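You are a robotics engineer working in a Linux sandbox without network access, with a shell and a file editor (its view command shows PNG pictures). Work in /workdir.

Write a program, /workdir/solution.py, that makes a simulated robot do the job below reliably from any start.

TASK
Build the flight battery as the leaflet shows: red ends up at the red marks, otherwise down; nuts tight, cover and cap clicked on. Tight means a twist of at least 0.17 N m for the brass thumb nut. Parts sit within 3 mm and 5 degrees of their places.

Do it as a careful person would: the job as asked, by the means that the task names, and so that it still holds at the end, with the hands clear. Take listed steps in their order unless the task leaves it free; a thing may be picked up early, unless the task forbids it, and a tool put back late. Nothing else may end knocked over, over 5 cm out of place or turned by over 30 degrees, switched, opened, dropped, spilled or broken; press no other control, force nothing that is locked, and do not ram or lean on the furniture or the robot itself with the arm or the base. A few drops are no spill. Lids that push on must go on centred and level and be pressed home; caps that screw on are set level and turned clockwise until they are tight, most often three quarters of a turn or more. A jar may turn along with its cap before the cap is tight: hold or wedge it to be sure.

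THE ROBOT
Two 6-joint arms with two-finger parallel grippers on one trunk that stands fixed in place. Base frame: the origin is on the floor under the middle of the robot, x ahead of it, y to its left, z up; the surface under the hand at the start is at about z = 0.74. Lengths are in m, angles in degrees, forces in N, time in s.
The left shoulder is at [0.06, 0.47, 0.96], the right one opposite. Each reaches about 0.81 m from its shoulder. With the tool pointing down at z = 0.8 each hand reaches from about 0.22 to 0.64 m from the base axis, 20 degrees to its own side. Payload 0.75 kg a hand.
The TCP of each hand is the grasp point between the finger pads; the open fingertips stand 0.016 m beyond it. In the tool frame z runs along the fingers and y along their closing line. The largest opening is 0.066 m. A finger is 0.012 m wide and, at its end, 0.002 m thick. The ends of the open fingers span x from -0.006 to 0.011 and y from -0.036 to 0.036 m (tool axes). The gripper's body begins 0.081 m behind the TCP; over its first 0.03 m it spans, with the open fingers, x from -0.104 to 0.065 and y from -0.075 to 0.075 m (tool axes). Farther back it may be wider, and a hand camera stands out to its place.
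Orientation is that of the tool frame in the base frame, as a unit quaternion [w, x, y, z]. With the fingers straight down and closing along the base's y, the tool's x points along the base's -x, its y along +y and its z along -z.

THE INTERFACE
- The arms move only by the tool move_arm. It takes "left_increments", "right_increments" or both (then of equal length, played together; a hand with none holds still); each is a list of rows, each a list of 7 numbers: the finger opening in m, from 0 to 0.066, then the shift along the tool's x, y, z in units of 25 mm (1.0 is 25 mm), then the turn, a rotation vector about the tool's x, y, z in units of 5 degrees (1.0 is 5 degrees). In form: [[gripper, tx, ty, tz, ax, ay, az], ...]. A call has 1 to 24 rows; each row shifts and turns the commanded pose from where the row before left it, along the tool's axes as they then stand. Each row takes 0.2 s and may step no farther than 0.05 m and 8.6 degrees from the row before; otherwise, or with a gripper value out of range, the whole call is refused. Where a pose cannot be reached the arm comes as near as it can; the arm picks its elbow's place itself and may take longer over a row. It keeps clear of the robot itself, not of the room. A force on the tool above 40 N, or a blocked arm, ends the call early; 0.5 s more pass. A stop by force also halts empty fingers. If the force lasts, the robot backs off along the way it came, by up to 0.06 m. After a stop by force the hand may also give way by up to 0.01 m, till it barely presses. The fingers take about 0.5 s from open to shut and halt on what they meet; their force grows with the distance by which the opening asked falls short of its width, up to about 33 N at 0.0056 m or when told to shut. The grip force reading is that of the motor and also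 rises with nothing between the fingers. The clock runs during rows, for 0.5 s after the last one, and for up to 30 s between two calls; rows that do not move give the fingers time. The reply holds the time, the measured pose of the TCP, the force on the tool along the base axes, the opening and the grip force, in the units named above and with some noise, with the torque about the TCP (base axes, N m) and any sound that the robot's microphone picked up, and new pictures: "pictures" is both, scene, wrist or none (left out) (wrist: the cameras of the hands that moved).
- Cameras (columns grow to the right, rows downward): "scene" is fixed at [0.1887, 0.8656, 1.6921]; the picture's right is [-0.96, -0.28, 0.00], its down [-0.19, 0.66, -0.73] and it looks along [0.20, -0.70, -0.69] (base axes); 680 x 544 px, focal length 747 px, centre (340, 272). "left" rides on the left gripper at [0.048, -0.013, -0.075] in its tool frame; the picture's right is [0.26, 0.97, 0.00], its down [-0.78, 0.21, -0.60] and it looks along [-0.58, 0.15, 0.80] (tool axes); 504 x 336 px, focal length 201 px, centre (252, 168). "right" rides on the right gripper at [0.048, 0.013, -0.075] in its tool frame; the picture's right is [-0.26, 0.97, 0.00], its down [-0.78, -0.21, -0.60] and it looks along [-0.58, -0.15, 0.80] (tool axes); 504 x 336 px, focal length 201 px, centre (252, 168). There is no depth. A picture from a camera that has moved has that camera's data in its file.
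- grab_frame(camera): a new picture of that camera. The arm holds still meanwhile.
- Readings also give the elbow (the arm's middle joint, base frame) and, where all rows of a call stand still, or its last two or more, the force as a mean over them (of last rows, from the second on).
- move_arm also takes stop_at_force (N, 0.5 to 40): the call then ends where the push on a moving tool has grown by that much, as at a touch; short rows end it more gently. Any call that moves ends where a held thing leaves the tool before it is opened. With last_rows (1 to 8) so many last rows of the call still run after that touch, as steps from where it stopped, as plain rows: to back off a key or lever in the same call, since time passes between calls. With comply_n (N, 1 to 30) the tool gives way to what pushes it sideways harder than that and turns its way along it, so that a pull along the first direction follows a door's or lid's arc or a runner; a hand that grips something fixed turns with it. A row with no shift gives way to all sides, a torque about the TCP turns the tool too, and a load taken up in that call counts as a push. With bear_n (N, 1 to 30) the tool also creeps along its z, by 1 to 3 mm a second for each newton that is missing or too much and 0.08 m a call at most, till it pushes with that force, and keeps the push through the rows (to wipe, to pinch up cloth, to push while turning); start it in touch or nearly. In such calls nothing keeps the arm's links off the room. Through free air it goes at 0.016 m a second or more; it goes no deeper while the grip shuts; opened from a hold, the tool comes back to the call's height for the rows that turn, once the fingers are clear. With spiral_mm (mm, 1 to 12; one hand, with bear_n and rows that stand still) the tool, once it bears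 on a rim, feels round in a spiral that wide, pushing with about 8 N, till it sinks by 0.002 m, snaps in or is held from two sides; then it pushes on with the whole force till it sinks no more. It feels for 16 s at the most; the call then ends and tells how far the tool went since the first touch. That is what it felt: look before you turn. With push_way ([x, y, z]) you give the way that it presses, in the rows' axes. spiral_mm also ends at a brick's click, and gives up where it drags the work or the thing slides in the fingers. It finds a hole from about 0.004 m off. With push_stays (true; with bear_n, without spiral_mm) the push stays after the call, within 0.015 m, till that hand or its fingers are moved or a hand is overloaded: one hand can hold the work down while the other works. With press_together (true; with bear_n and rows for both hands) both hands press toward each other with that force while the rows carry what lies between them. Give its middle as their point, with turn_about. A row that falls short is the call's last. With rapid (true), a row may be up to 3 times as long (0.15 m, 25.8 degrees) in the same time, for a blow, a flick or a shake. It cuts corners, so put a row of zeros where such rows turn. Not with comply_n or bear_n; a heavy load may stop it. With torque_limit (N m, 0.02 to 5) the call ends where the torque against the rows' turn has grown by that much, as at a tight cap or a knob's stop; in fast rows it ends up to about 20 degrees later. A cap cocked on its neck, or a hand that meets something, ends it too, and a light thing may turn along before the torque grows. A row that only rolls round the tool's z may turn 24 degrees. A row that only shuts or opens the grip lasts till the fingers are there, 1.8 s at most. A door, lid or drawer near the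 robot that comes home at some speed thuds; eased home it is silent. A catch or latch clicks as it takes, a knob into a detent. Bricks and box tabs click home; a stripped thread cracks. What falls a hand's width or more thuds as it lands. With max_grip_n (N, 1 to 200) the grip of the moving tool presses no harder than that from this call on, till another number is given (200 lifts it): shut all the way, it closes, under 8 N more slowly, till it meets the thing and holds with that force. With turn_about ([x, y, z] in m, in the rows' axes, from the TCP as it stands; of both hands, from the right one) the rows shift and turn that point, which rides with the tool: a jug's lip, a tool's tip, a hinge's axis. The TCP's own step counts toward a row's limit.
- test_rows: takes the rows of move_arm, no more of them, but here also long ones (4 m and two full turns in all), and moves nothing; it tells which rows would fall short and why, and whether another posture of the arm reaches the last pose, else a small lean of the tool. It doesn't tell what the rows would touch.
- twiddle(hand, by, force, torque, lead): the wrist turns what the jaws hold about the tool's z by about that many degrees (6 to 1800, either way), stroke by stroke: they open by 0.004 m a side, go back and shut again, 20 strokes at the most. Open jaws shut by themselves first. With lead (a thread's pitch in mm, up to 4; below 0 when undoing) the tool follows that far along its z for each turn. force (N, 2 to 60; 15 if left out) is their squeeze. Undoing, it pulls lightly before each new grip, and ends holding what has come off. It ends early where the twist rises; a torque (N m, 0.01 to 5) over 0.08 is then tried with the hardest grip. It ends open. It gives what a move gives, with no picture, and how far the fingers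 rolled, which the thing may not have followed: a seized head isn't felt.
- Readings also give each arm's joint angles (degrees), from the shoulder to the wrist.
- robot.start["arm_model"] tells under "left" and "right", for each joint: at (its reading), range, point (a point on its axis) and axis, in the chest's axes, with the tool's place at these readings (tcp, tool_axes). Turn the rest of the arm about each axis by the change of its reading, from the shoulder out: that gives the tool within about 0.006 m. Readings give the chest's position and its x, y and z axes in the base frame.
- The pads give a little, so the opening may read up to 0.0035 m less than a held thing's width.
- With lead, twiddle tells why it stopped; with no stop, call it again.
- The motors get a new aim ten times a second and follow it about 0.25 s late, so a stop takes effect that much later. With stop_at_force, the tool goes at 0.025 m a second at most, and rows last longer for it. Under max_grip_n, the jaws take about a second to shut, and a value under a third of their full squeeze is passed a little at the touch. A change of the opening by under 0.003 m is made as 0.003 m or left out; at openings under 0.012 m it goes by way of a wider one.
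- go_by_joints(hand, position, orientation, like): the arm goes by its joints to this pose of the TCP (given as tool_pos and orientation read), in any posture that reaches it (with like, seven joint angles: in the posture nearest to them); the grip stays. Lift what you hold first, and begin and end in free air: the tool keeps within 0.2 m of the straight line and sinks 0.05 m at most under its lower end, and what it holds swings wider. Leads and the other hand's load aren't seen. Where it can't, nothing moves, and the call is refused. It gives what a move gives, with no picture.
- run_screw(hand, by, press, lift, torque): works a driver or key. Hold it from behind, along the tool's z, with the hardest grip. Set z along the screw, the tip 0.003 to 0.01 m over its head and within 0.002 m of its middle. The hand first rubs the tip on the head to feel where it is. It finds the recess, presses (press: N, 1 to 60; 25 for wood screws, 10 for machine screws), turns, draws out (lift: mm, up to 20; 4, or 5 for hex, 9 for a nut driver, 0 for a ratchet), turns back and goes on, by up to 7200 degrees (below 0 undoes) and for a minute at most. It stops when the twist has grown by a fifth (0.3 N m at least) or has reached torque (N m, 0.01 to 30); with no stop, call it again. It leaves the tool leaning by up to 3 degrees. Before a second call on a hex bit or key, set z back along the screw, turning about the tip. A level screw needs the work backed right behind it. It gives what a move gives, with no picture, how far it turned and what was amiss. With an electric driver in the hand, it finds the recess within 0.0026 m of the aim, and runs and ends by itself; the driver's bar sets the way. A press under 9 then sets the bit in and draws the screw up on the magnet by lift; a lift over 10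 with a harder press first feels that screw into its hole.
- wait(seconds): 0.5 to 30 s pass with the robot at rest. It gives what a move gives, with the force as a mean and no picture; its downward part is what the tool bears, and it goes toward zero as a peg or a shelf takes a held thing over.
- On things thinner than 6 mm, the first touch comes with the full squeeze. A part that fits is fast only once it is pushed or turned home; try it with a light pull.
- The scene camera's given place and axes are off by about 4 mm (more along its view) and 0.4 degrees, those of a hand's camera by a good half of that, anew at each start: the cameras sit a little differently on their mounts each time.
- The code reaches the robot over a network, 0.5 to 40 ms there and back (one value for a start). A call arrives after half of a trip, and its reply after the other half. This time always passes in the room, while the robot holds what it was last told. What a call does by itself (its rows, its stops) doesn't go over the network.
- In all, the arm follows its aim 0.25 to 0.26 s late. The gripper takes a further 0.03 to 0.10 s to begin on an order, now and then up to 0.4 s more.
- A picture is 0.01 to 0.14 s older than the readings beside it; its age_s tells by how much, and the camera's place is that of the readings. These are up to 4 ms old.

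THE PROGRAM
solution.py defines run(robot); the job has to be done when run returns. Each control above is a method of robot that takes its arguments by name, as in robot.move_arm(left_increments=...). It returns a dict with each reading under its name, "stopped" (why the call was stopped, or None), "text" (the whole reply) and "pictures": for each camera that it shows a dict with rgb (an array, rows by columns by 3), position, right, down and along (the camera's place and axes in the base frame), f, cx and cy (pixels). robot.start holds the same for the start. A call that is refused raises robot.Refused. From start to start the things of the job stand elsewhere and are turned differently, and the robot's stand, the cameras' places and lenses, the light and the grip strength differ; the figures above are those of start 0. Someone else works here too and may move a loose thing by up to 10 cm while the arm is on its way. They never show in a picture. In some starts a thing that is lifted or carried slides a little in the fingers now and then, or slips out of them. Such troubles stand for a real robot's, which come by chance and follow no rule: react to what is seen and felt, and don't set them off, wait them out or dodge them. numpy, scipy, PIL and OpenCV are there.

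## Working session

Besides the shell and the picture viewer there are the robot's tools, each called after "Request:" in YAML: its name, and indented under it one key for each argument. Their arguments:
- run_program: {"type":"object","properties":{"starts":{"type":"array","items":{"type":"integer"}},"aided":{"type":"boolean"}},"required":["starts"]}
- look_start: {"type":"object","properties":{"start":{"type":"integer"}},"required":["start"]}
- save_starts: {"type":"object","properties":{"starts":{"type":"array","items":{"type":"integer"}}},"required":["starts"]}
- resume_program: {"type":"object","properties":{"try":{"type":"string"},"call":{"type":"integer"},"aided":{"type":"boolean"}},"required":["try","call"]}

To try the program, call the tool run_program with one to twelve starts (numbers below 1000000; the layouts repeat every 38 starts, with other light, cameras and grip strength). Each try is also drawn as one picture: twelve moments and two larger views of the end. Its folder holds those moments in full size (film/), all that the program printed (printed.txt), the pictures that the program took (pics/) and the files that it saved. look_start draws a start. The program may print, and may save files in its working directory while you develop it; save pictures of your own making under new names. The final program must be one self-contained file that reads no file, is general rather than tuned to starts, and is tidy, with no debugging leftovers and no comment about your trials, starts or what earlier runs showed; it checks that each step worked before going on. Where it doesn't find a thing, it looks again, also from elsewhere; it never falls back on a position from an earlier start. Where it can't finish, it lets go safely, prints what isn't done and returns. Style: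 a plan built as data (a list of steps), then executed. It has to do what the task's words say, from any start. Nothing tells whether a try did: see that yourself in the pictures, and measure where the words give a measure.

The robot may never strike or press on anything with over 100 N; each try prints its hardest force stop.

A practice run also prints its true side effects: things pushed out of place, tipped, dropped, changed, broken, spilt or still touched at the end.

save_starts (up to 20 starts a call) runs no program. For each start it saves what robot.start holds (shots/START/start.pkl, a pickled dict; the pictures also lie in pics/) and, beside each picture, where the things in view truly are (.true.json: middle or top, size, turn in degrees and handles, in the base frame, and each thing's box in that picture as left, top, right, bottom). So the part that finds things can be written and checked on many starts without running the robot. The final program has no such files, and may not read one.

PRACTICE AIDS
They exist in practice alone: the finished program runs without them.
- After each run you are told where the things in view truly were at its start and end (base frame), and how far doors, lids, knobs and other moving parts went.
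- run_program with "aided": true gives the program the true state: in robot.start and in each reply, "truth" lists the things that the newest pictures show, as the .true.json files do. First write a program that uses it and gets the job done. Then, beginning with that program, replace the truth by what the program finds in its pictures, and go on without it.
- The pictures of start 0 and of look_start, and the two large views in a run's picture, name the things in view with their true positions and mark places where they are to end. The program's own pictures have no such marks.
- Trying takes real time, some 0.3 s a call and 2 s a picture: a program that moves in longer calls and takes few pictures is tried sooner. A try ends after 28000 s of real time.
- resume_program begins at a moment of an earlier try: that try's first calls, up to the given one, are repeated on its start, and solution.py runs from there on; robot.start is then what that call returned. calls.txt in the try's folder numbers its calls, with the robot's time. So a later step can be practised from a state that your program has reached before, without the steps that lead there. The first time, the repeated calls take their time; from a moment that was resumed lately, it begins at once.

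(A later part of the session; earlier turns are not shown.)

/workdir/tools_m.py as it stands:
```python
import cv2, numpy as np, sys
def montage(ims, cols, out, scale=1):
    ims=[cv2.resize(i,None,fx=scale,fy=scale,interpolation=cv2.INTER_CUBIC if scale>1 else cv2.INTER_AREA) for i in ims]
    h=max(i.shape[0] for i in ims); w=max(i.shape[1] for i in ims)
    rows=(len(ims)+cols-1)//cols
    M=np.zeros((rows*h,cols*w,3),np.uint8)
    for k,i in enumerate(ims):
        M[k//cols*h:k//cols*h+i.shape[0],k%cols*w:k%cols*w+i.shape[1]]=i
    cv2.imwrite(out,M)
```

View /workdir/v/a.png

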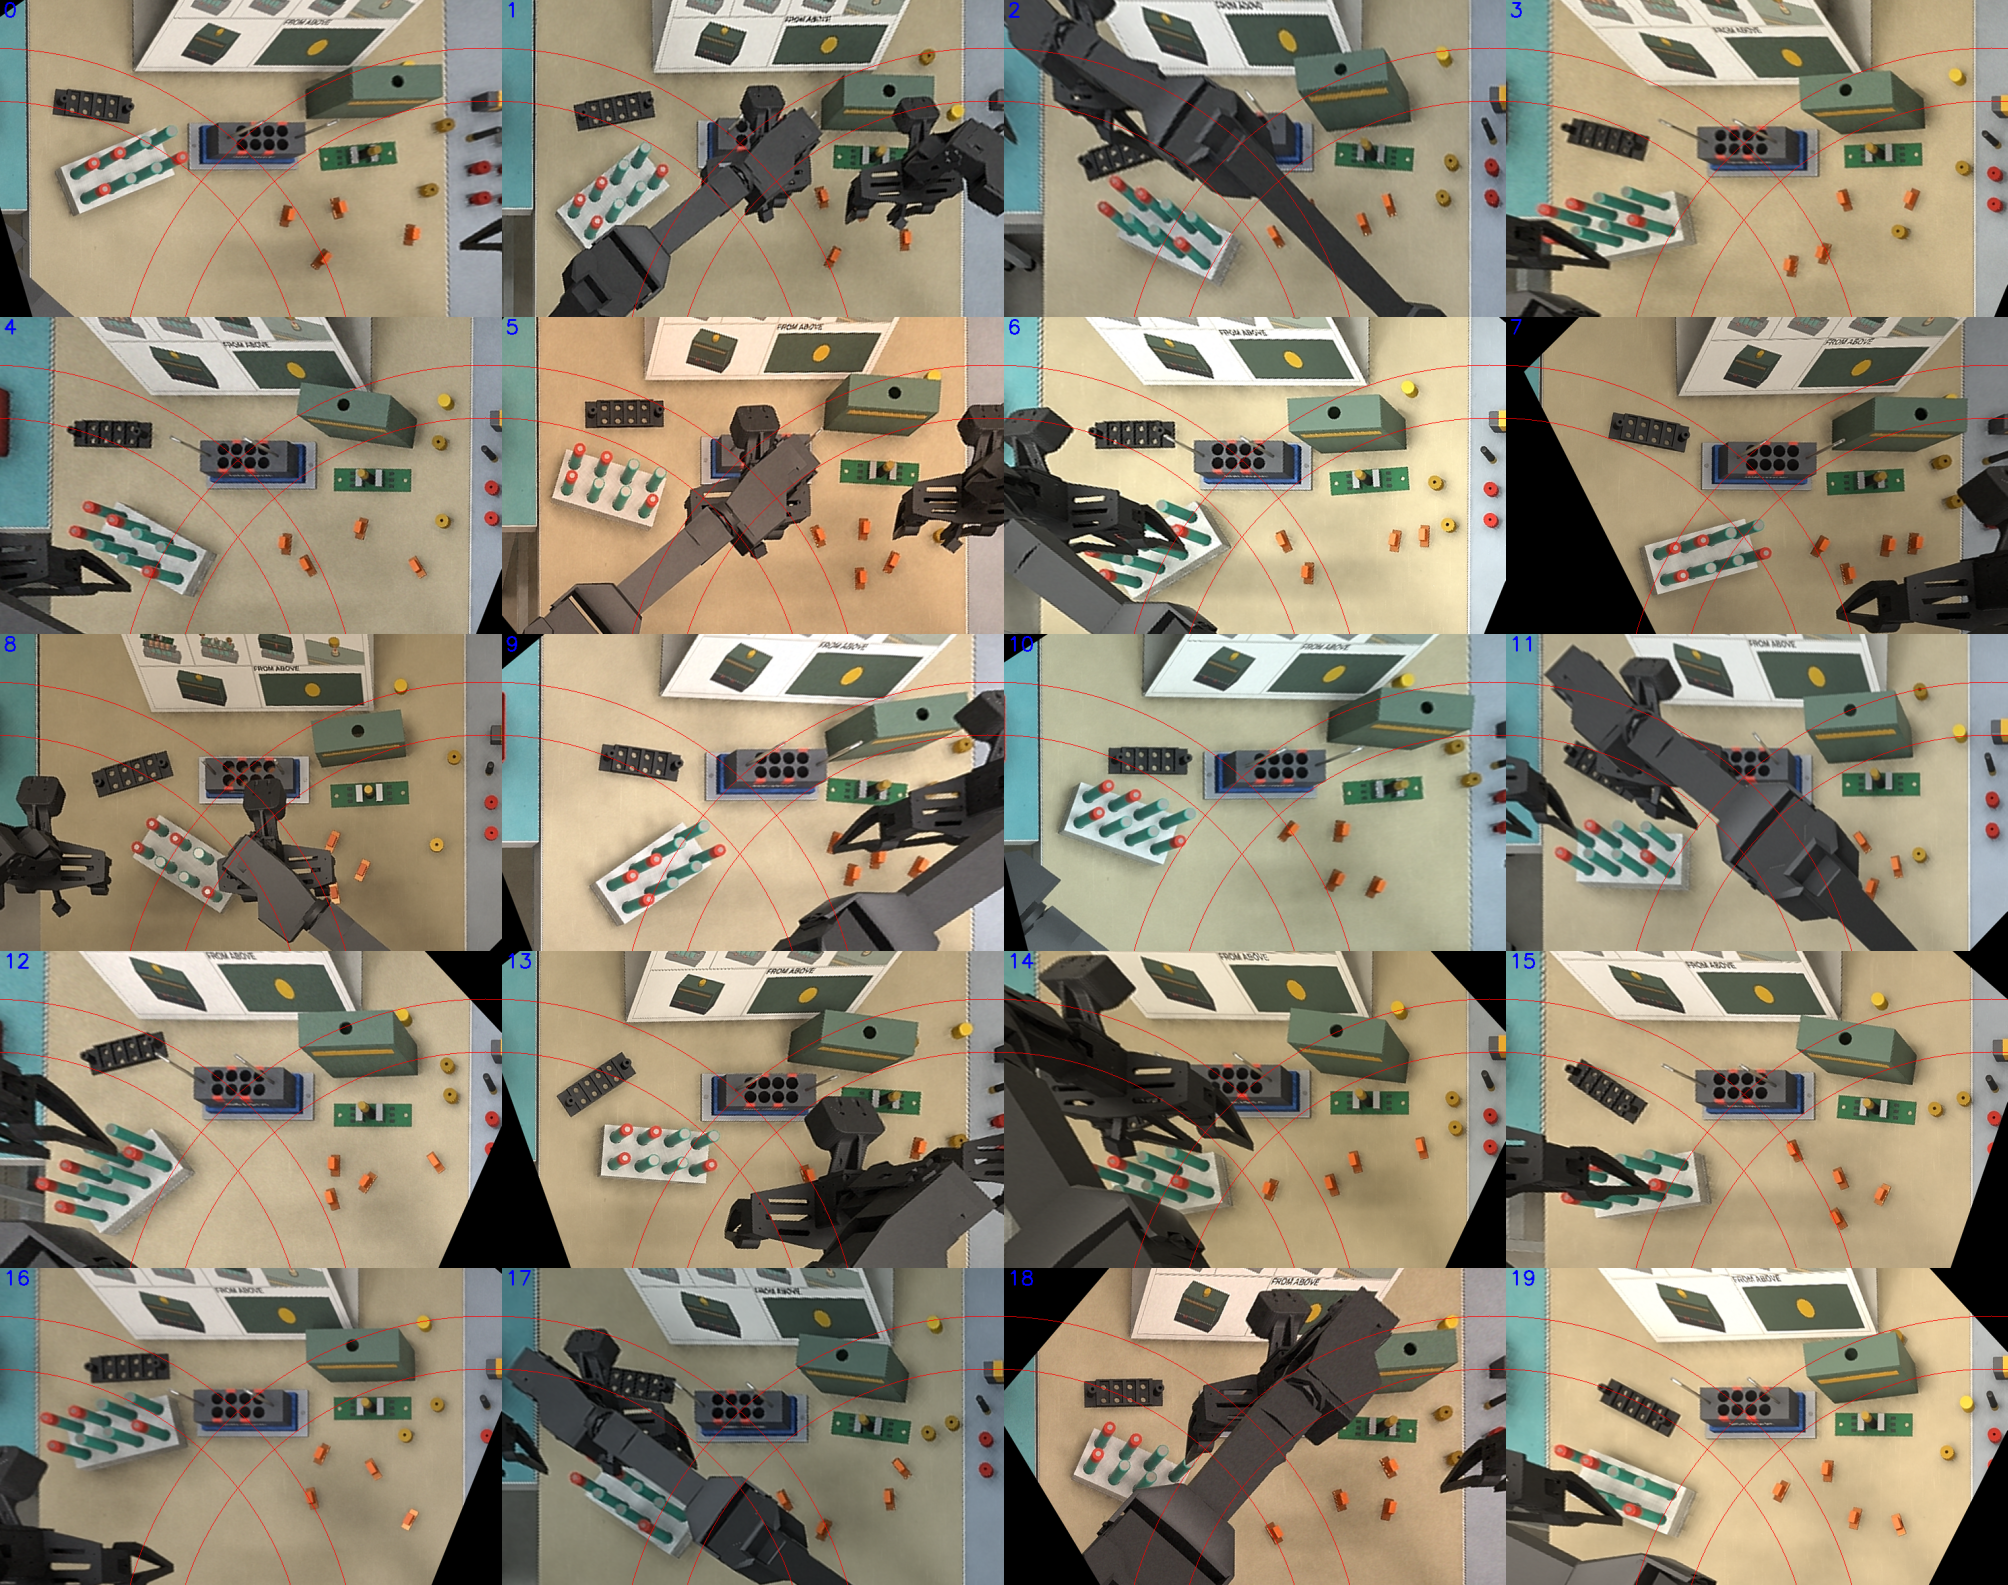

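```bash
cd /workdir; mkdir -p lib; cat > lib/kin.py <<'E'
import numpy as np, time
from scipy.spatial.transform import Rotation as Ro
def qR(q): return Ro.from_quat([q[1],q[2],q[3],q[0]]).as_matrix()
def Rq(R):
    q=Ro.from_matrix(R).as_quat(); return [float(q[3]),float(q[0]),float(q[1]),float(q[2])]
DOWN=np.diag([-1.,1,-1])
def rot(ax,deg): return Ro.from_euler(ax,deg,degrees=True).as_matrix()
def expm(v): return Ro.from_rotvec(v).as_matrix()
def logm(R): return Ro.from_matrix(R).as_rotvec()
J6=[0,1,3,4,5,6]
class Kin:
    def __init__(s,start,side):
        m=start['arm_model'][side]
        s.at=np.radians(m['at'])[J6];s.rng=np.radians(m['range'])[J6]
        c=np.array(start['chest position'])
        s.pt=np.array(m['point'])[J6]+[0,0,0.96];s.ax=np.array(m['axis'])[J6];s.ax/=np.linalg.norm(s.ax,axis=1)[:,None]
        s.tcp=np.array(m['tcp'])+[0,0,0.96];s.R0=Ro.from_matrix(np.array(m['tool_axes']).T).as_matrix()
    def fk(s,q):
        R=np.eye(3);t=np.zeros(3);P=[];A=[]
        for i in range(6):
            P.append(R@s.pt[i]+t);A.append(R@s.ax[i])
            r=expm(s.ax[i]*(q[i]-s.at[i]))
            t=t+R@(s.pt[i]-r@s.pt[i]);R=R@r
        p=R@s.tcp+t;A=np.array(A);P=np.array(P)
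        J=np.vstack([np.cross(A,p-P).T,A.T])
        return p,R@s.R0,J,P
    def ik(s,p,R,q):
        q=np.array(q,float)
        for i in range(60):
            p1,R1,J,_=s.fk(q)
            e=np.r_[p-p1,logm(R@R1.T)]
            if np.abs(e).max()<1e-6: return q,True
            d=np.linalg.solve(J.T@J+1e-6*np.eye(6),J.T@e)
            d*=min(1,0.3/np.abs(d).max());q=q+d
            q=np.clip(q,s.rng[:,0],s.rng[:,1]);q[2]=max(q[2],np.radians(13))
        return q,False
E
python3 -c "
import sys;sys.path.insert(0,'lib')
from kin import *
import pickle
np.set_printoptions(precision=4,suppress=True,linewidth=160)
for n in (0,1,2):
  st=pickle.load(open(f'shots/{n}/start.pkl','rb'))
  for side in ('left','right'):
    k=Kin(st,side)
    p,R,J,P=k.fk(np.zeros(6));print(side,p,R.ravel());print(P.ravel());print(J[3:].T.ravel())
st=pickle.load(open(f'shots/0/start.pkl','rb'))
k=Kin(st,'right')
for q,p in [([43.3, 40.0, 44.2, 0.3, 95.9, 43.4],[0.4499, -0.1012, 0.9825]),([50.9, 28.2, 77.5, 14.7, 87.3, 48.3],[0.2981, -0.0969, 0.9268])]:
    print(k.fk(np.radians(q))[0]-p)
"
```

```text
left [0.1194 0.4701 1.7597] [ 1.      0.0007 -0.0008 -0.0007  1.      0.0001  0.0008 -0.0001  1.    ]
[0.06   0.47   0.912  0.06   0.47   0.96   0.1195 0.47   1.26   0.1194 0.47   1.46   0.1195 0.47   1.56   0.1195 0.47   1.6647]
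[ 0.      0.     -1.      0.      1.      0.      0.      1.      0.     -0.      0.     -1.      0.      1.     -0.     -0.0001 -0.0001 -1.    ]
right [ 0.1195 -0.4699  1.7597] [ 1.     -0.0007 -0.0009  0.0007  1.     -0.      0.0009  0.      1.    ]
[ 0.06   -0.47    0.9119  0.06   -0.47    0.96    0.1196 -0.47    1.26    0.1196 -0.47    1.46    0.1196 -0.47    1.56    0.1196 -0.47    1.6647]
[ 0.      0.      1.      0.0001  1.      0.      0.0001  1.     -0.      0.     -0.      1.      0.      1.      0.     -0.0001  0.      1.    ]
left [0.1194 0.4701 1.7598] [ 1.      0.0009 -0.0008 -0.0009  1.     -0.0001  0.0008  0.0001  1.    ]
[0.06   0.47   0.9119 0.06   0.47   0.96   0.1196 0.47   1.26   0.1195 0.47   1.4599 0.1195 0.47   1.56   0.1195 0.47   1.6647]
[ 0.      0.     -1.      0.0001  1.      0.      0.0001  1.      0.      0.0002 -0.     -1.      0.      1.      0.      0.      0.     -1.    ]
right [ 0.1195 -0.47    1.7598] [ 1.     -0.0009 -0.0009  0.0009  1.      0.0001  0.0009 -0.0001  1.    ]
[ 0.06   -0.47    0.912   0.06   -0.47    0.96    0.1196 -0.4699  1.26    0.1195 -0.47    1.4599  0.1195 -0.47    1.56    0.1196 -0.47    1.6648]
[ 0.      0.      1.     -0.      1.      0.     -0.      1.      0.     -0.0001 -0.      1.     -0.0001  1.     -0.     -0.0001  0.0001  1.    ]
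left [0.1195 0.47   1.7597] [ 1.      0.0008 -0.0007 -0.0008  1.     -0.0001  0.0007  0.0001  1.    ]
[0.06   0.47   0.912  0.06   0.47   0.96   0.1196 0.47   1.26   0.1195 0.47   1.4599 0.1196 0.47   1.56   0.1195 0.47   1.6647]
[ 0.      0.     -1.      0.0001  1.      0.      0.0001  1.     -0.      0.      0.     -1.     -0.0001  1.      0.     -0.0001  0.     -1.    ]
right [ 0.1195 -0.47    1.7597] [ 1.     -0.0007 -0.0007  0.0007  1.      0.      0.0007 -0.      1.    ]
[ 0.06   -0.47    0.9119  0.06   -0.47    0.96    0.1196 -0.47    1.26    0.1195 -0.47    1.4599  0.1196 -0.47    1.5599  0.1196 -0.47    1.6647]
[ 0.      0.      1.      0.      1.      0.      0.      1.      0.      0.0001  0.0001  1.     -0.      1.     -0.      0.0001  0.      1.    ]
[-0.      0.     -0.0004]
[ 0.0001  0.0003 -0.0001]
```

```bash
cd /workdir; cat > lib/kin.py <<'E'
import numpy as np, time
from scipy.spatial.transform import Rotation as Ro
def qR(q): return Ro.from_quat([q[1],q[2],q[3],q[0]]).as_matrix()
def Rq(R):
    q=Ro.from_matrix(R).as_quat(); return [float(q[3]),float(q[0]),float(q[1]),float(q[2])]
DOWN=np.diag([-1.,1,-1])
def Rz(a): c,s=np.cos(a),np.sin(a); return np.array([[c,-s,0],[s,c,0],[0,0,1]])
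def Ry(a): c,s=np.cos(a),np.sin(a); return np.array([[c,0,s],[0,1,0],[-s,0,c]])
def Rx(a): c,s=np.cos(a),np.sin(a); return np.array([[1,0,0],[0,c,-s],[0,s,c]])
rad=np.radians;deg=np.degrees
def expm(v): return Ro.from_rotvec(v).as_matrix()
def logm(R): return Ro.from_matrix(R).as_rotvec()
def ori(az,lean,roll=0): return Rz(rad(az))@Ry(-rad(lean))@DOWN@Rz(rad(roll))
J6=[0,1,3,4,5,6]
UP=np.array([0.0595,0,0.3]);FORE=0.3;HAND=0.1998
class Kin:
    def __init__(s,side):
        s.sg=1 if side=='right' else -1
        s.S=np.array([0.06,-0.47*s.sg,0.96])
    def fk(s,q):
        R0=Rz(s.sg*q[0]);R1=R0@Ry(q[1]);R2=R1@Ry(q[2]);R3=R2@Rz(s.sg*q[3]);R4=R3@Ry(q[4]);R5=R4@Rz(s.sg*q[5])
        E=s.S+R1@UP;W=E+R2[:,2]*FORE;p=W+R5[:,2]*HAND
        A=np.array([s.sg*R0[:,2],R0[:,1],R0[:,1],s.sg*R2[:,2],R3[:,1],s.sg*R4[:,2]])
        P=np.array([s.S,s.S,E,W,W,W])
        return p,R5,np.vstack([np.cross(A,p-P).T,A.T]),P
    def ik(s,p,R):
        w=np.array(p)-R[:,2]*HAND-s.S
        a=np.arctan2(w[1],w[0]);r=np.hypot(w[0],w[1]);d=np.linalg.norm(w)
        u=np.linalg.norm(UP);o=np.arctan2(UP[0],UP[2])
        c=(d*d-u*u-FORE**2)/(2*u*FORE)
        if c>1: return None
        e=np.arccos(c)
        q1=np.arctan2(r,w[2])-np.arctan2(FORE*np.sin(e),u+FORE*np.cos(e))-o;q2=e+o
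        M=(Rz(a)@Ry(q1+q2)).T@R
        q4=np.arccos(np.clip(M[2,2],-1,1));q3=np.arctan2(M[1,2],M[0,2]);q5=np.arctan2(M[2,1],-M[2,0])
        return np.array([s.sg*a,q1,q2,s.sg*q3,q4,s.sg*q5])
E
cat > lib/arm0.py <<'E'
class Arm:
    def __init__(s,robot,side):
        s.r=robot;s.side=side;s.k=Kin(side);s.read(robot.start);s.cp=s.p.copy();s.cR=s.R.copy();s.g=0.066
    def read(s,o):
        s.o=o;s.p=np.array(o[s.side+'_tool_pos']);s.R=qR(o[s.side+'_orientation']);s.q=rad(o[s.side+'_joint angles'])[J6]
    def go(s,p,R,pics=None,v=0.035,hold=2,**kw):
        p=np.array(p,float)
        q1=s.k.ik(p,R);q0=s.k.ik(s.cp,s.cR)
        if q1 is None or q1[2]<rad(16) or abs(q1[5])>rad(173) or q1[1]>rad(69): print('UNREACHABLE',p,None if q1 is None else deg(q1));return
        n=int(max(np.linalg.norm(p-s.cp)/v,deg(np.abs(q1-q0)).max()/5,deg(np.linalg.norm(logm(R@s.cR.T)))/5))+1
        rows=[]
        for i in range(1,n+1):
            p1,R1=s.k.fk(q0+(q1-q0)*i/n)[:2]
            rows.append([s.g,*(s.cR.T@(p1-s.cp)/0.025),*(deg(logm(s.cR.T@R1))/5)])
            s.cp,s.cR=p1,R1
        rows+= [[s.g,0,0,0,0,0,0]]*hold
        t=time.time()
        while rows:
            k={'pictures':pics} if pics and len(rows)<=24 else {}
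            o=s.r.move_arm(**{s.side+'_increments':[list(map(float,r)) for r in rows[:24]]},**k,**kw);rows=rows[24:]
        s.read(o)
        print(s.side,'cmd',p,'err',np.round((s.p-p)*1000,1),np.round(deg(logm(s.R@R.T)),2),o['stopped'],'t',o['time_s'],'real',round(time.time()-t,2),o[s.side+'_force'],deg(s.q).round(1),deg(s.q-q1).round(2))
        return o
E
cat > ex.py <<'E'
def run(robot):
    np.set_printoptions(precision=4,suppress=True,linewidth=200)
    R=Arm(robot,'right');L=Arm(robot,'left')
    def tr(o):
        if o: print('   ',[t for t in o.get('truth',[]) if t['name'] not in('round cell','copper link','link frame','balance board','brass thumb nut')])
    tr(R.go([0.5,-0.1,0.98],ori(40,20),'wrist'))
    tr(R.go([0.63,-0.07,0.97],ori(20,45),'wrist'))
    tr(R.go([0.68,-0.12,0.95],ori(10,45),'wrist'))
    tr(R.go([0.68,-0.03,0.97],ori(25,60),'wrist'))
    tr(R.go([0.66,-0.05,0.90],ori(25,45),'wrist'))
    tr(R.go([0.55,-0.04,0.93],ori(40,35),'wrist'))
    tr(R.go([0.55,-0.04,0.93],ori(40,35,-135),'wrist'))
    tr(R.go([0.57,-0.02,0.88],ori(40,35,-135),'wrist'))
    tr(R.go([0.56,-0.02,0.88],ori(40,35,-165),'wrist'))
    tr(R.go([0.56,-0.02,0.92],ori(40,35,-90),'wrist'))
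    tr(R.go([0.50,-0.02,0.90],ori(40,25,40),'wrist'))
    tr(R.go([0.50,-0.02,0.80],ori(40,25,40),'wrist'))
    tr(R.go([0.50,-0.2,0.85],ori(0,0,0),'wrist'))
    tr(R.go([0.52,-0.25,0.79],ori(0,0,0),'wrist'))
    tr(R.go([0.52,-0.25,0.88],ori(0,0,0)))
    tr(R.go([0.60,-0.25,0.88],ori(20,10,20),'wrist'))
    tr(R.go([0.64,-0.34,0.88],ori(20,15,20),'wrist'))
    tr(R.go([0.68,-0.36,0.82],ori(10,20,10),'wrist'))
    tr(R.go([0.6,-0.4,0.85],ori(0,0,0)))
    tr(R.go([0.48,-0.383,0.78],ori(0,0,0),'wrist'))
    tr(R.go([0.45,-0.213,0.78],ori(0,0,0),'wrist'))
    tr(R.go([0.4,-0.36,1.0],DOWN))
    tr(L.go([0.45,0.3,0.95],DOWN,'wrist'))
    tr(L.go([0.48,0.22,0.87],DOWN,'wrist'))
    tr(L.go([0.62,0.26,0.87],ori(-20,10,-20),'wrist'))
    tr(L.go([0.65,0.26,0.79],ori(-20,15,-20),'wrist'))
    tr(L.go([0.62,0.26,0.92],ori(-20,20,-20)))
    tr(L.go([0.66,0.1,0.95],ori(-15,45),'wrist'))
    tr(L.go([0.66,0.08,0.89],ori(-15,45),'wrist'))
    tr(L.go([0.55,0.05,0.93],ori(-40,35),'wrist'))
    tr(L.go([0.57,0.0,0.89],ori(-40,35,135),'wrist'))
E
cat lib/kin.py lib/arm0.py ex.py > solution.py
```

```text
(no output)
```

Request:
run_program:
  starts: [0]
  aided: true

```text
start 0: the program ran to its end; ended at 79 s after 34 calls; force stops 0; side effects: none; picture: runs/005_start0/film.png
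truly, at the start (base frame, m): round cell middle [0.47, 0.285, 0.781], turned 112.0 degrees; round cell middle [0.517, 0.304, 0.781], turned 112.0 degrees; round cell middle [0.489, 0.239, 0.781], turned 112.0 degrees; round cell middle [0.536, 0.257, 0.781], turned 112.0 degrees; round cell middle [0.508, 0.192, 0.781], turned 112.0 degrees; round cell middle [0.554, 0.211, 0.781], turned 112.0 degrees; round cell middle [0.527, 0.146, 0.781], turned 112.0 degrees; round cell middle [0.573, 0.165, 0.781], turned 112.0 degrees; link frame middle [0.654, 0.259, 0.748], turned -97.0 degrees; copper link middle [0.441, -0.114, 0.746], turned -103.0 degrees; copper link middle [0.456, -0.213, 0.746], turned -78.0 degrees; copper link middle [0.357, -0.18, 0.746], turned -128.0 degrees; copper link middle [0.404, -0.354, 0.746], turned -99.0 degrees; balance board middle [0.557, -0.256, 0.756], turned -85.0 degrees; brass thumb nut middle [0.487, -0.383, 0.747], turned -71.0 degrees; brass thumb nut middle [0.612, -0.416, 0.747], turned -109.0 degrees
truly, at the end (base frame, m): round cell middle [0.47, 0.285, 0.781], turned 112.0 degrees; round cell middle [0.517, 0.304, 0.781], turned 112.0 degrees; round cell middle [0.489, 0.239, 0.781], turned 112.0 degrees; round cell middle [0.536, 0.257, 0.781], turned 112.0 degrees; round cell middle [0.508, 0.192, 0.781], turned 112.0 degrees; round cell middle [0.554, 0.211, 0.781], turned 112.0 degrees; round cell middle [0.527, 0.146, 0.781], turned 112.0 degrees; round cell middle [0.573, 0.165, 0.781], turned 112.0 degrees; link frame middle [0.654, 0.259, 0.748], turned -97.0 degrees; copper link middle [0.441, -0.114, 0.746], turned -103.0 degrees; copper link middle [0.456, -0.213, 0.746], turned -78.0 degrees;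 copper link middle [0.357, -0.18, 0.746], turned -128.0 degrees; copper link middle [0.404, -0.354, 0.746], turned -99.0 degrees; balance board middle [0.555, -0.257, 0.756], turned -85.0 degrees; brass thumb nut middle [0.487, -0.383, 0.747], turned -71.0 degrees; brass thumb nut middle [0.612, -0.416, 0.747], turned -109.0 degrees
3  1.7 53.  10.3] [ 0.63 -1.46 -0.08  1.73 -0.06  0.22]
    []
right cmd [ 0.6  -0.4   0.85] err [ -2.3   5.2 -15.4] [0.92 1.26 0.  ] None t 48.0 real 0.92 [14.8, 3.1, -4.1] [ 7.6 46.9 59.9  1.2 74.4  7.3] [ 0.21  1.6  -0.06  1.2  -0.35 -0.09]
    []
right cmd [ 0.48  -0.383  0.78 ] err [-1.5  3.  -7.9] [0.69 0.92 0.23] None t 50.7 real 1.24 [9.4, 0.7, -4.3] [ 11.7  33.1 100.5   1.2  47.2  10.7] [-0.    1.28 -0.46  1.2  -0.02 -1.  ]
    []
right cmd [ 0.45  -0.213  0.78 ] err [ 0.5  4.4 -2. ] [0.57 0.23 0.23] None t 52.6 real 1.16 [-7.8, -4.6, 2.6] [33.6 37.9 89.5  0.8 52.5 32.8] [ 0.22  0.59 -0.72  0.8   0.03 -0.58]
    []
right cmd [ 0.4  -0.36  1.  ] err [ 3.1  2.5 -3.5] [ 0.69  0.46 -0.23] None t 55.1 real 1.05 [8.3, 3.4, 0.0] [ 17.7   1.7 100.2   0.9  78.4  17.7] [-0.23  0.97 -0.5   0.9  -0.18 -0.23]
    []
left cmd [0.45 0.3  0.95] err [-1.9  5.2 -4.4] [ 1.15  0.34 -0.46] None t 58.8 real 1.66 [-4.8, 3.8, -0.3] [23.4 15.5 91.4 -0.9 73.9 23.2] [-0.15  0.04  0.7  -0.9   0.06 -0.35]
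    []
left cmd [0.48 0.22 0.87] err [-2.2  7.8 -8. ] [ 1.38  0.46 -0.34] None t 60.5 real 1.06 [-8.6, 5.4, 0.4] [30.5 32.6 80.8 -1.  67.8 30.5] [-0.26  0.33  1.14 -1.   -0.26 -0.26]
    []
left cmd [0.62 0.26 0.87] err [-2.8  3.1 -6.7] [1.35 0.68 0.09] None t 62.9 real 1.17 [-16.1, 5.1, -0.8] [20.8 49.8 49.4 -1.2 72.1 21. ] [ 0.21  0.39  0.52 -1.09  0.39  0.38]
    []
left cmd [0.65 0.26 0.79] err [-2.7  4.  -6.6] [1.34 0.55 0.03] None t 64.4 real 0.82 [-9.5, 2.6, 2.9] [19.6 58.8 48.2 -1.1 59.1 19.9] [ 0.04  0.49  0.26 -1.23  0.35  0.4 ]
    []
left cmd [0.62 0.26 0.92] err [  1.4   5.8 -19.1] [1.89 1.54 0.1 ] None t 66.1 real 0.75 [15.0, -4.6, -2.7] [20.4 40.9 60.1 -1.5 61.1 20.8] [-0.23  2.25 -0.72 -1.25  0.57  0.09]
    []
left cmd [0.66 0.1  0.95] err [ -2.4   3.3 -14.1] [2.1  0.86 0.01] None t 68.2 real 1.09 [-15.3, 11.4, -0.5] [ 35.9  51.7  41.8 -21.4  47.1  29.1] [ 0.17  0.46  1.1  -1.31  0.33  0.06]
    []
left cmd [0.66 0.08 0.89] err [ -0.7   8.3 -15.2] [2.11 0.8  0.28] None t 69.5 real 0.73 [-9.4, 7.8, 2.0] [ 37.1  58.2  41.1 -24.9  42.4  34.2] [-0.22  0.48  1.42 -1.37  0.11  0.16]
    []
left cmd [0.55 0.05 0.93] err [  1.5   6.7 -27.1] [2.51 1.11 0.53] None t 71.8 real 1.38 [12.2, -10.6, -1.3] [40.5 41.7 62.4 -2.2 43.5  1.8] [-0.23  2.18  0.41 -1.59  0.01  0.76]
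    []
left cmd [0.57 0.   0.89] err [  2.8   8.2 -14.1] [1.57 0.01 0.53] None t 78.9 real 2.99 [0.0, -0.5, 2.3] [  42.8   55.7   41.7   -3.9   48.9 -130.3] [-0.39  0.44  1.53 -1.5  -0.74  0.53]
    []
```

```bash
cd /workdir; grep -v '^    \[\]' runs/005_start0/printed.txt | cut -c1-700; ls runs/005_start0/pics/*.png | tr '\n' ' '; python3 -c "
from tools_m import *
import glob
f=sorted(glob.glob('runs/005_start0/pics/*.png'))[3:]
ims=[cv2.putText(cv2.imread(i),i[-13:-4],(5,20),0,0.6,(0,255,255),2) for i in f]
montage(ims[:16],4,'v/a.png');montage(ims[16:],4,'v/b.png')"
```

```text
right cmd [ 0.5  -0.1   0.98] err [-3.5  0.9 -1.4] [ 0.1   0.69 -0.17] None t 3.1 real 1.65 [-9.7, -7.6, -1.7] [40.3 31.3 62.3  0.3 67.   0.3] [ 0.23 -0.09  0.38  0.33  0.31  0.23]
right cmd [ 0.63 -0.07  0.97] err [-2.9  2.6 -1.8] [-0.03  1.09  0.39] None t 5.5 real 1.27 [-13.5, -10.4, -1.3] [ 38.9  47.9  43.2 -17.   47.8  25.3] [ 0.09  0.46 -0.84  1.3   1.23 -1.05]
right cmd [ 0.68 -0.12  0.95] err [-1.3  0.2 -2. ] [-0.05  0.62  0.19] None t 7.0 real 0.88 [-15.1, -11.6, -0.7] [ 34.1  55.7  32.2 -20.9  52.4  30.7] [ 0.01  0.25 -0.42  0.71  0.81 -0.67]
right cmd [ 0.68 -0.03  0.97] err [ 1.  -0.9 -1.6] [-0.12  0.81 -0.15] None t 8.9 real 0.96 [-6.6, -6.1, 1.3] [ 38.3  62.5  22.7 -18.9  37.8  22.2] [-0.08  1.43 -3.01  1.24  2.2  -1.19]
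right cmd [ 0.66 -0.05  0.9 ] err [-1.2  4.7  2.4] [0.48 0.54 0.13] None t 10.6 real 1.0 [-10.4, -6.9, 1.3] [ 37.6  64.2  24.5 -11.2  47.8  16.9] [ 0.24  1.56 -3.58  1.03  2.19 -0.53]
right cmd [ 0.55 -0.04  0.93] err [ -0.3  -1.1 -15.2] [-0.5   1.11 -0.45] None t 12.9 real 1.26 [12.5, 11.9, -1.6] [41.4 42.4 59.3 -1.1 44.5  2.5] [-0.14  1.28  0.2   0.15 -0.3   0.35]
right cmd [ 0.55 -0.04  0.93] err [ -0.7  -0.9 -12.2] [-0.42  1.42 -0.57] None t 19.9 real 3.24 [2.1, 2.1, -2.4] [  41.5   42.2   58.9   -1.    45.2 -132.3] [-0.04  1.08 -0.2   0.25  0.4   0.55]
right cmd [ 0.57 -0.02  0.88] err [ 0.  -2.1 -1.5] [ 0.04  0.81 -0.59] None t 21.5 real 0.87 [-12.3, -9.7, 0.1] [  41.5   51.3   49.7   -1.    44.5 -132.4] [-0.21  0.05 -0.15  0.42  0.57  0.18]
right cmd [ 0.56 -0.02  0.88] err [  0.9  -2.3 -15. ] [-0.6   1.4  -0.63] None t 23.6 real 1.19 [14.6, 12.4, -2.8] [  42.2   50.9   53.    -1.8   42.6 -161.1] [-0.2   1.74 -0.85  0.25  0.57  0.41]
right cmd [ 0.56 -0.02  0.92] err [ -0.1  -1.9 -19.8] [-1.29  1.45  0.28] None t 27.7 real 2.47 [7.1, 5.1, -3.5] [ 42.2  49.   49.4  -1.5  48.5 -87.5] [-0.2   1.85 -0.48  0.35  0.49 -0.7 ]
right cmd [ 0.5  -0.02  0.9 ] err [  0.7  -0.7 -12.6] [-0.77  1.12  0.26] None t 34.6 real 3.21 [8.4, 7.8, -2.5] [46.3 45.3 55.9 -2.7 55.3 47.1] [-0.22  1.56 -0.84  0.67  0.59 -0.76]
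right cmd [ 0.5  -0.02  0.8 ] err [3.5 2.  3.8] [0.55 0.08 0.11] None t 36.1 real 0.96 [1.1, 0.5, 3.1] [46.2 51.4 61.3 -3.3 42.2 48.2] [-0.32  0.29 -1.37  0.86  0.76 -0.83]
right cmd [ 0.5  -0.2   0.85] err [ -2.    3.1 -10.7] [ 0.    1.03 -0.46] None t 38.3 real 1.18 [10.8, 7.4, -3.0] [31.7 40.5 71.1  0.6 69.3 31.9] [ 0.17  1.4  -0.38  0.6  -0.12  0.37]
right cmd [ 0.52 -0.25  0.79] err [1.8 4.4 4.3] [ 0.8  -0.11 -0.23] None t 39.8 real 1.06 [1.2, 0.2, 2.4] [25.7 43.2 75.5  0.8 60.9 25.5] [ 0.14 -0.05 -0.79  0.8   0.44 -0.06]
right cmd [ 0.52 -0.25  0.88] err [ -3.7   2.2 -13.7] [ 0.    1.83 -0.11] None t 41.3 real 0.54 [0.2, 1.3, -4.0] [25.6 37.3 71.5  0.9 72.8 25.4] [ 0.04  1.59 -0.06  0.9   0.07 -0.16]
right cmd [ 0.6  -0.25  0.88] err [-2.6  2.9 -1. ] [ 0.61  0.68 -0.16] None t 43.0 real 0.93 [-9.1, -3.9, 1.1] [22.4 44.8 55.7  0.5 69.9 22.4] [ 0.1   0.07 -0.03  0.93  0.35 -0.02]
right cmd [ 0.64 -0.34  0.88] err [ -1.5   2.2 -11.1] [ 0.57  1.38 -0.56] None t 44.5 real 0.83 [5.4, 1.4, -0.1] [11.9 44.9 58.1  3.2 63.4 11.4] [-0.03  1.32 -0.51  0.86  0.42  0.26]
right cmd [ 0.68 -0.36  0.82] err [ 2.1 12.3 17. ] [ 1.99 -1.39 -0.16] None t 46.0 real 1.13 [-10.7, -1.0, 11.3] [10.7 51.1 54.3  1.7 53.  10.3] [ 0.63 -1.46 -0.08  1.73 -0.06  0.22]
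right cmd [ 0.6  -0.4   0.85] err [ -2.3   5.2 -15.4] [0.92 1.26 0.  ] None t 48.0 real 0.92 [14.8, 3.1, -4.1] [ 7.6 46.9 59.9  1.2 74.4  7.3] [ 0.21  1.6  -0.06  1.2  -0.35 -0.09]
right cmd [ 0.48  -0.383  0.78 ] err [-1.5  3.  -7.9] [0.69 0.92 0.23] None t 50.7 real 1.24 [9.4, 0.7, -4.3] [ 11.7  33.1 100.5   1.2  47.2  10.7] [-0.    1.28 -0.46  1.2  -0.02 -1.  ]
right cmd [ 0.45  -0.213  0.78 ] err [ 0.5  4.4 -2. ] [0.57 0.23 0.23] None t 52.6 real 1.16 [-7.8, -4.6, 2.6] [33.6 37.9 89.5  0.8 52.5 32.8] [ 0.22  0.59 -0.72  0.8   0.03 -0.58]
right cmd [ 0.4  -0.36  1.  ] err [ 3.1  2.5 -3.5] [ 0.69  0.46 -0.23] None t 55.1 real 1.05 [8.3, 3.4, 0.0] [ 17.7   1.7 100.2   0.9  78.4  17.7] [-0.23  0.97 -0.5   0.9  -0.18 -0.23]
left cmd [0.45 0.3  0.95] err [-1.9  5.2 -4.4] [ 1.15  0.34 -0.46] None t 58.8 real 1.66 [-4.8, 3.8, -0.3] [23.4 15.5 91.4 -0.9 73.9 23.2] [-0.15  0.04  0.7  -0.9   0.06 -0.35]
left cmd [0.48 0.22 0.87] err [-2.2  7.8 -8. ] [ 1.38  0.46 -0.34] None t 60.5 real 1.06 [-8.6, 5.4, 0.4] [30.5 32.6 80.8 -1.  67.8 30.5] [-0.26  0.33  1.14 -1.   -0.26 -0.26]
left cmd [0.62 0.26 0.87] err [-2.8  3.1 -6.7] [1.35 0.68 0.09] None t 62.9 real 1.17 [-16.1, 5.1, -0.8] [20.8 49.8 49.4 -1.2 72.1 21. ] [ 0.21  0.39  0.52 -1.09  0.39  0.38]
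left cmd [0.65 0.26 0.79] err [-2.7  4.  -6.6] [1.34 0.55 0.03] None t 64.4 real 0.82 [-9.5, 2.6, 2.9] [19.6 58.8 48.2 -1.1 59.1 19.9] [ 0.04  0.49  0.26 -1.23  0.35  0.4 ]
left cmd [0.62 0.26 0.92] err [  1.4   5.8 -19.1] [1.89 1.54 0.1 ] None t 66.1 real 0.75 [15.0, -4.6, -2.7] [20.4 40.9 60.1 -1.5 61.1 20.8] [-0.23  2.25 -0.72 -1.25  0.57  0.09]
left cmd [0.66 0.1  0.95] err [ -2.4   3.3 -14.1] [2.1  0.86 0.01] None t 68.2 real 1.09 [-15.3, 11.4, -0.5] [ 35.9  51.7  41.8 -21.4  47.1  29.1] [ 0.17  0.46  1.1  -1.31  0.33  0.06]
left cmd [0.66 0.08 0.89] err [ -0.7   8.3 -15.2] [2.11 0.8  0.28] None t 69.5 real 0.73 [-9.4, 7.8, 2.0] [ 37.1  58.2  41.1 -24.9  42.4  34.2] [-0.22  0.48  1.42 -1.37  0.11  0.16]
left cmd [0.55 0.05 0.93] err [  1.5   6.7 -27.1] [2.51 1.11 0.53] None t 71.8 real 1.38 [12.2, -10.6, -1.3] [40.5 41.7 62.4 -2.2 43.5  1.8] [-0.23  2.18  0.41 -1.59  0.01  0.76]
left cmd [0.57 0.   0.89] err [  2.8   8.2 -14.1] [1.57 0.01 0.53] None t 78.9 real 2.99 [0.0, -0.5, 2.3] [  42.8   55.7   41.7   -3.9   48.9 -130.3] [-0.39  0.44  1.53 -1.5  -0.74  0.53]
runs/005_start0/pics/000_left.png runs/005_start0/pics/000_right.png runs/005_start0/pics/000_scene.png runs/005_start0/pics/001_right.png runs/005_start0/pics/002_right.png runs/005_start0/pics/004_right.png runs/005_start0/pics/005_right.png runs/005_start0/pics/006_right.png runs/005_start0/pics/008_right.png runs/005_start0/pics/011_right.png runs/005_start0/pics/012_right.png runs/005_start0/pics/013_right.png runs/005_start0/pics/015_right.png runs/005_start0/pics/018_right.png runs/005_start0/pics/019_right.png runs/005_start0/pics/020_right.png runs/005_start0/pics/022_right.png runs/005_start0/pics/024_right.png runs/005_start0/pics/025_right.png runs/005_start0/pics/027_right.png runs/005_start0/pics/029_right.png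 runs/005_start0/pics/031_right.png runs/005_start0/pics/033_left.png runs/005_start0/pics/035_left.png runs/005_start0/pics/036_left.png runs/005_start0/pics/037_left.png runs/005_start0/pics/040_left.png runs/005_start0/pics/041_left.png runs/005_start0/pics/043_left.png runs/005_start0/pics/046_left.png 
```

View /workdir/v/a.png

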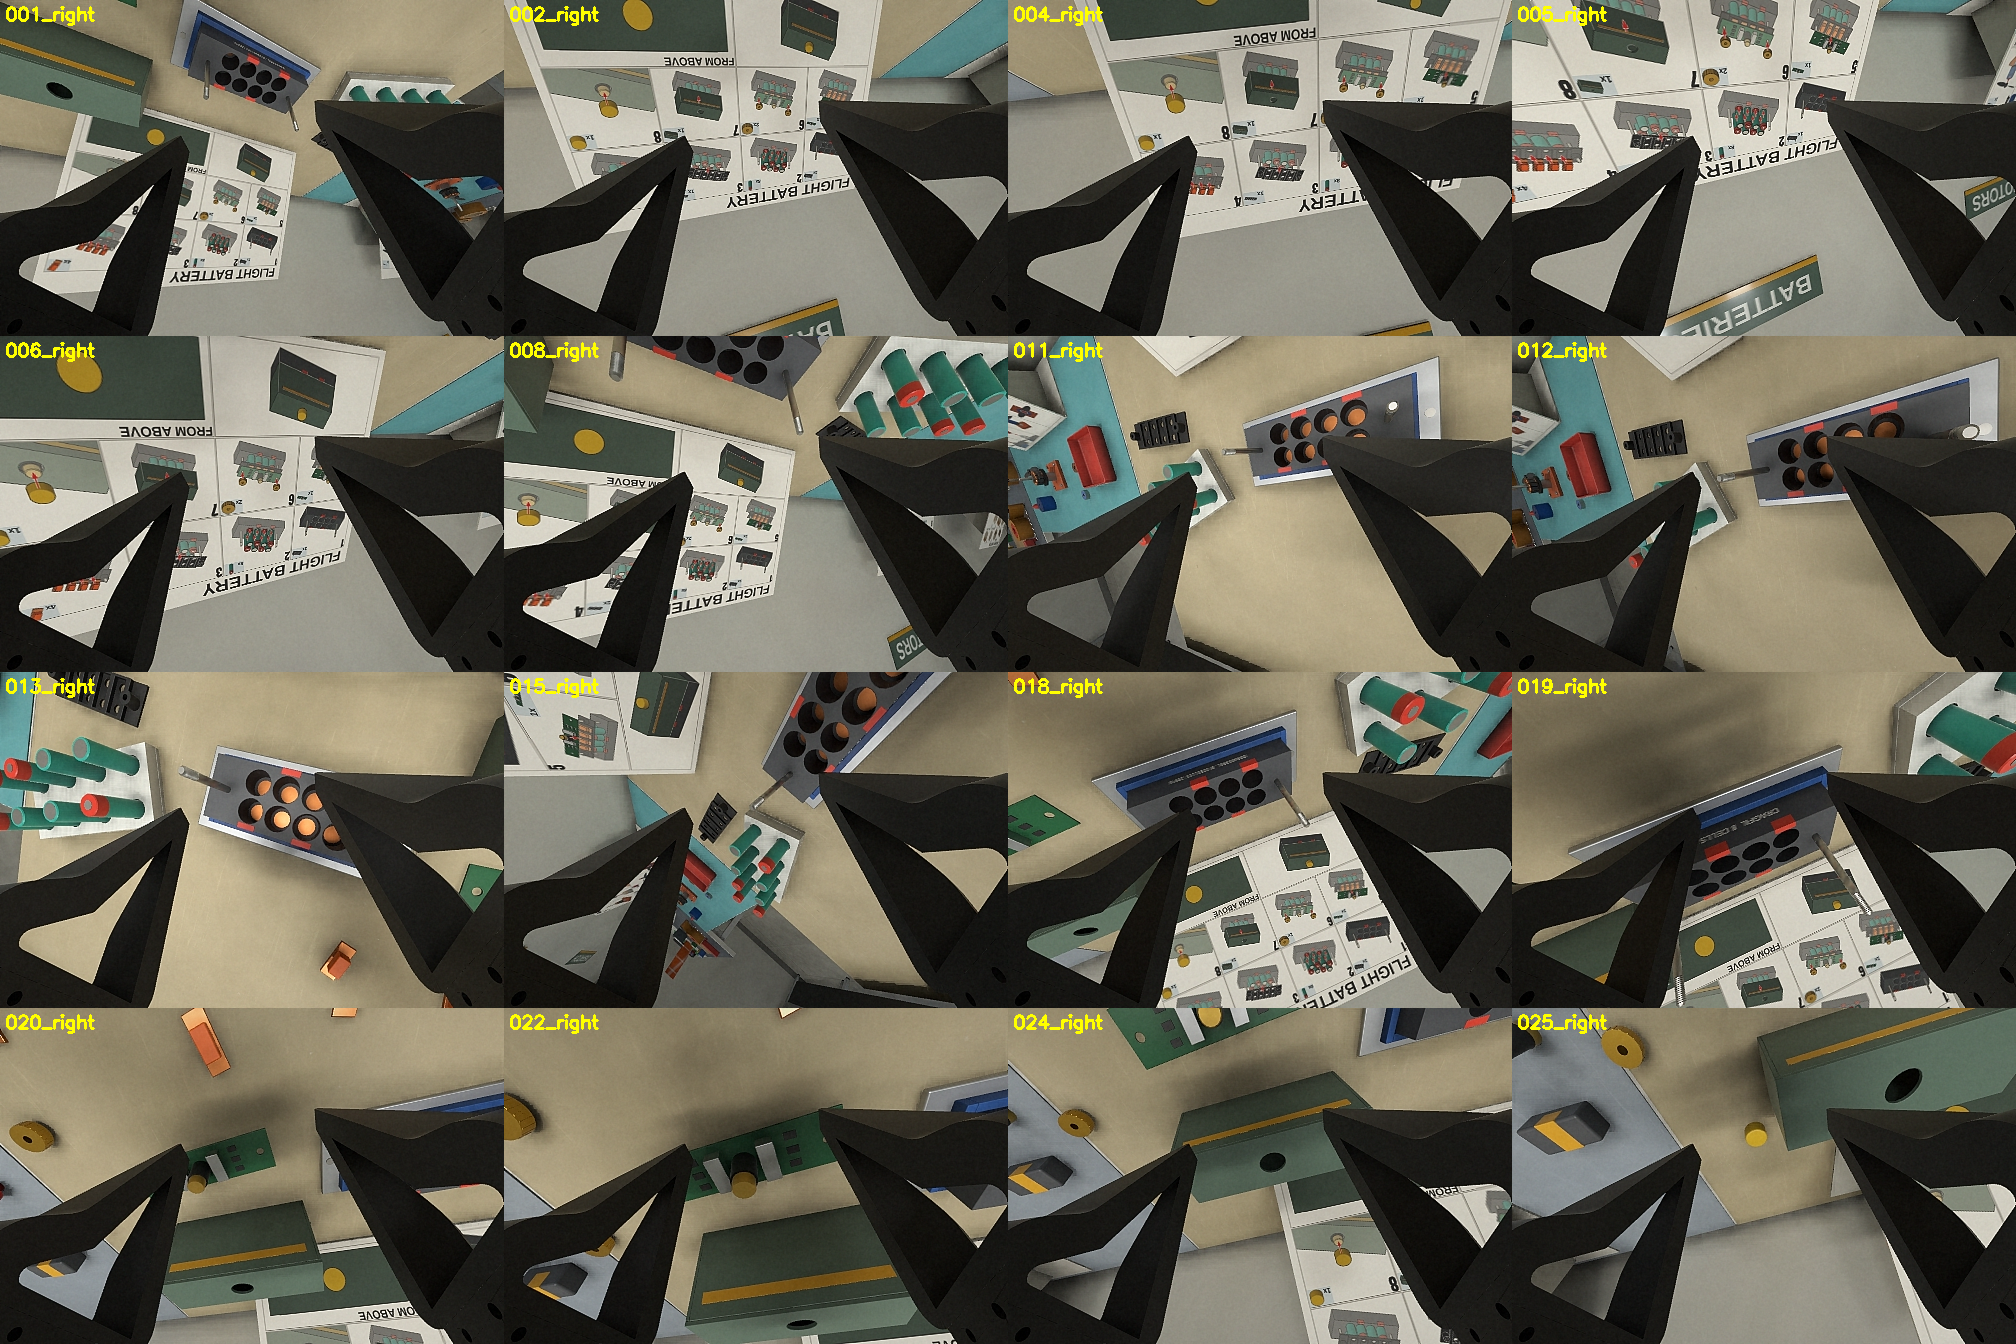

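View /workdir/v/b.png

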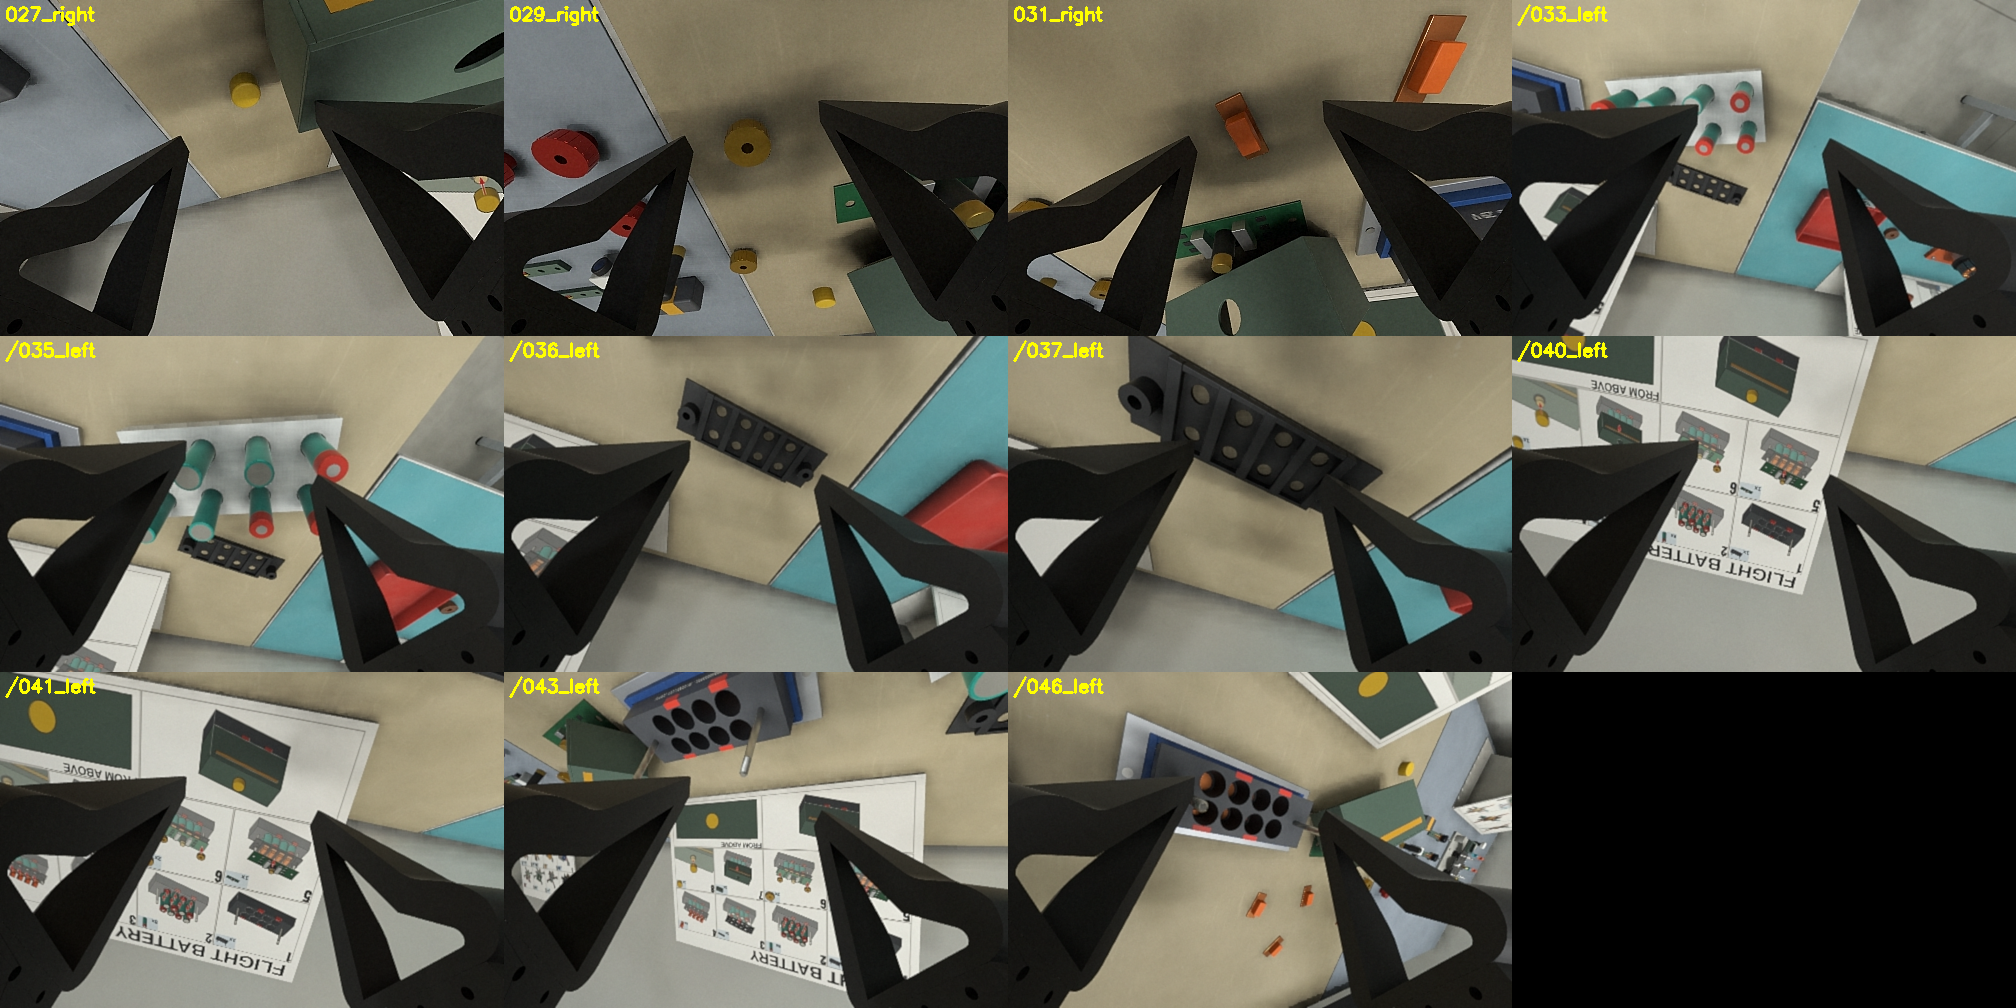

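```bash
cd /workdir; python3 -c "
from tools_m import *
def c(n,x0,y0,x1,y1,s,r=True):
    im=cv2.imread(f'runs/005_start0/pics/{n}.png')[y0:y1,x0:x1]
    if r: im=im[::-1,::-1]
    return cv2.resize(im,None,fx=s,fy=s,interpolation=cv2.INTER_LANCZOS4)
montage([c('005_right',0,0,380,190,4.5),c('006_right',0,0,380,260,4.5)],1,'v/a.png')
montage([c('019_right',50,60,380,336,3,),c('022_right',130,80,350,240,4.5),c('037_left',100,0,400,190,3.3),c('031_right',180,0,480,290,3)],2,'v/b.png')
"
```

```text
(no output)
```

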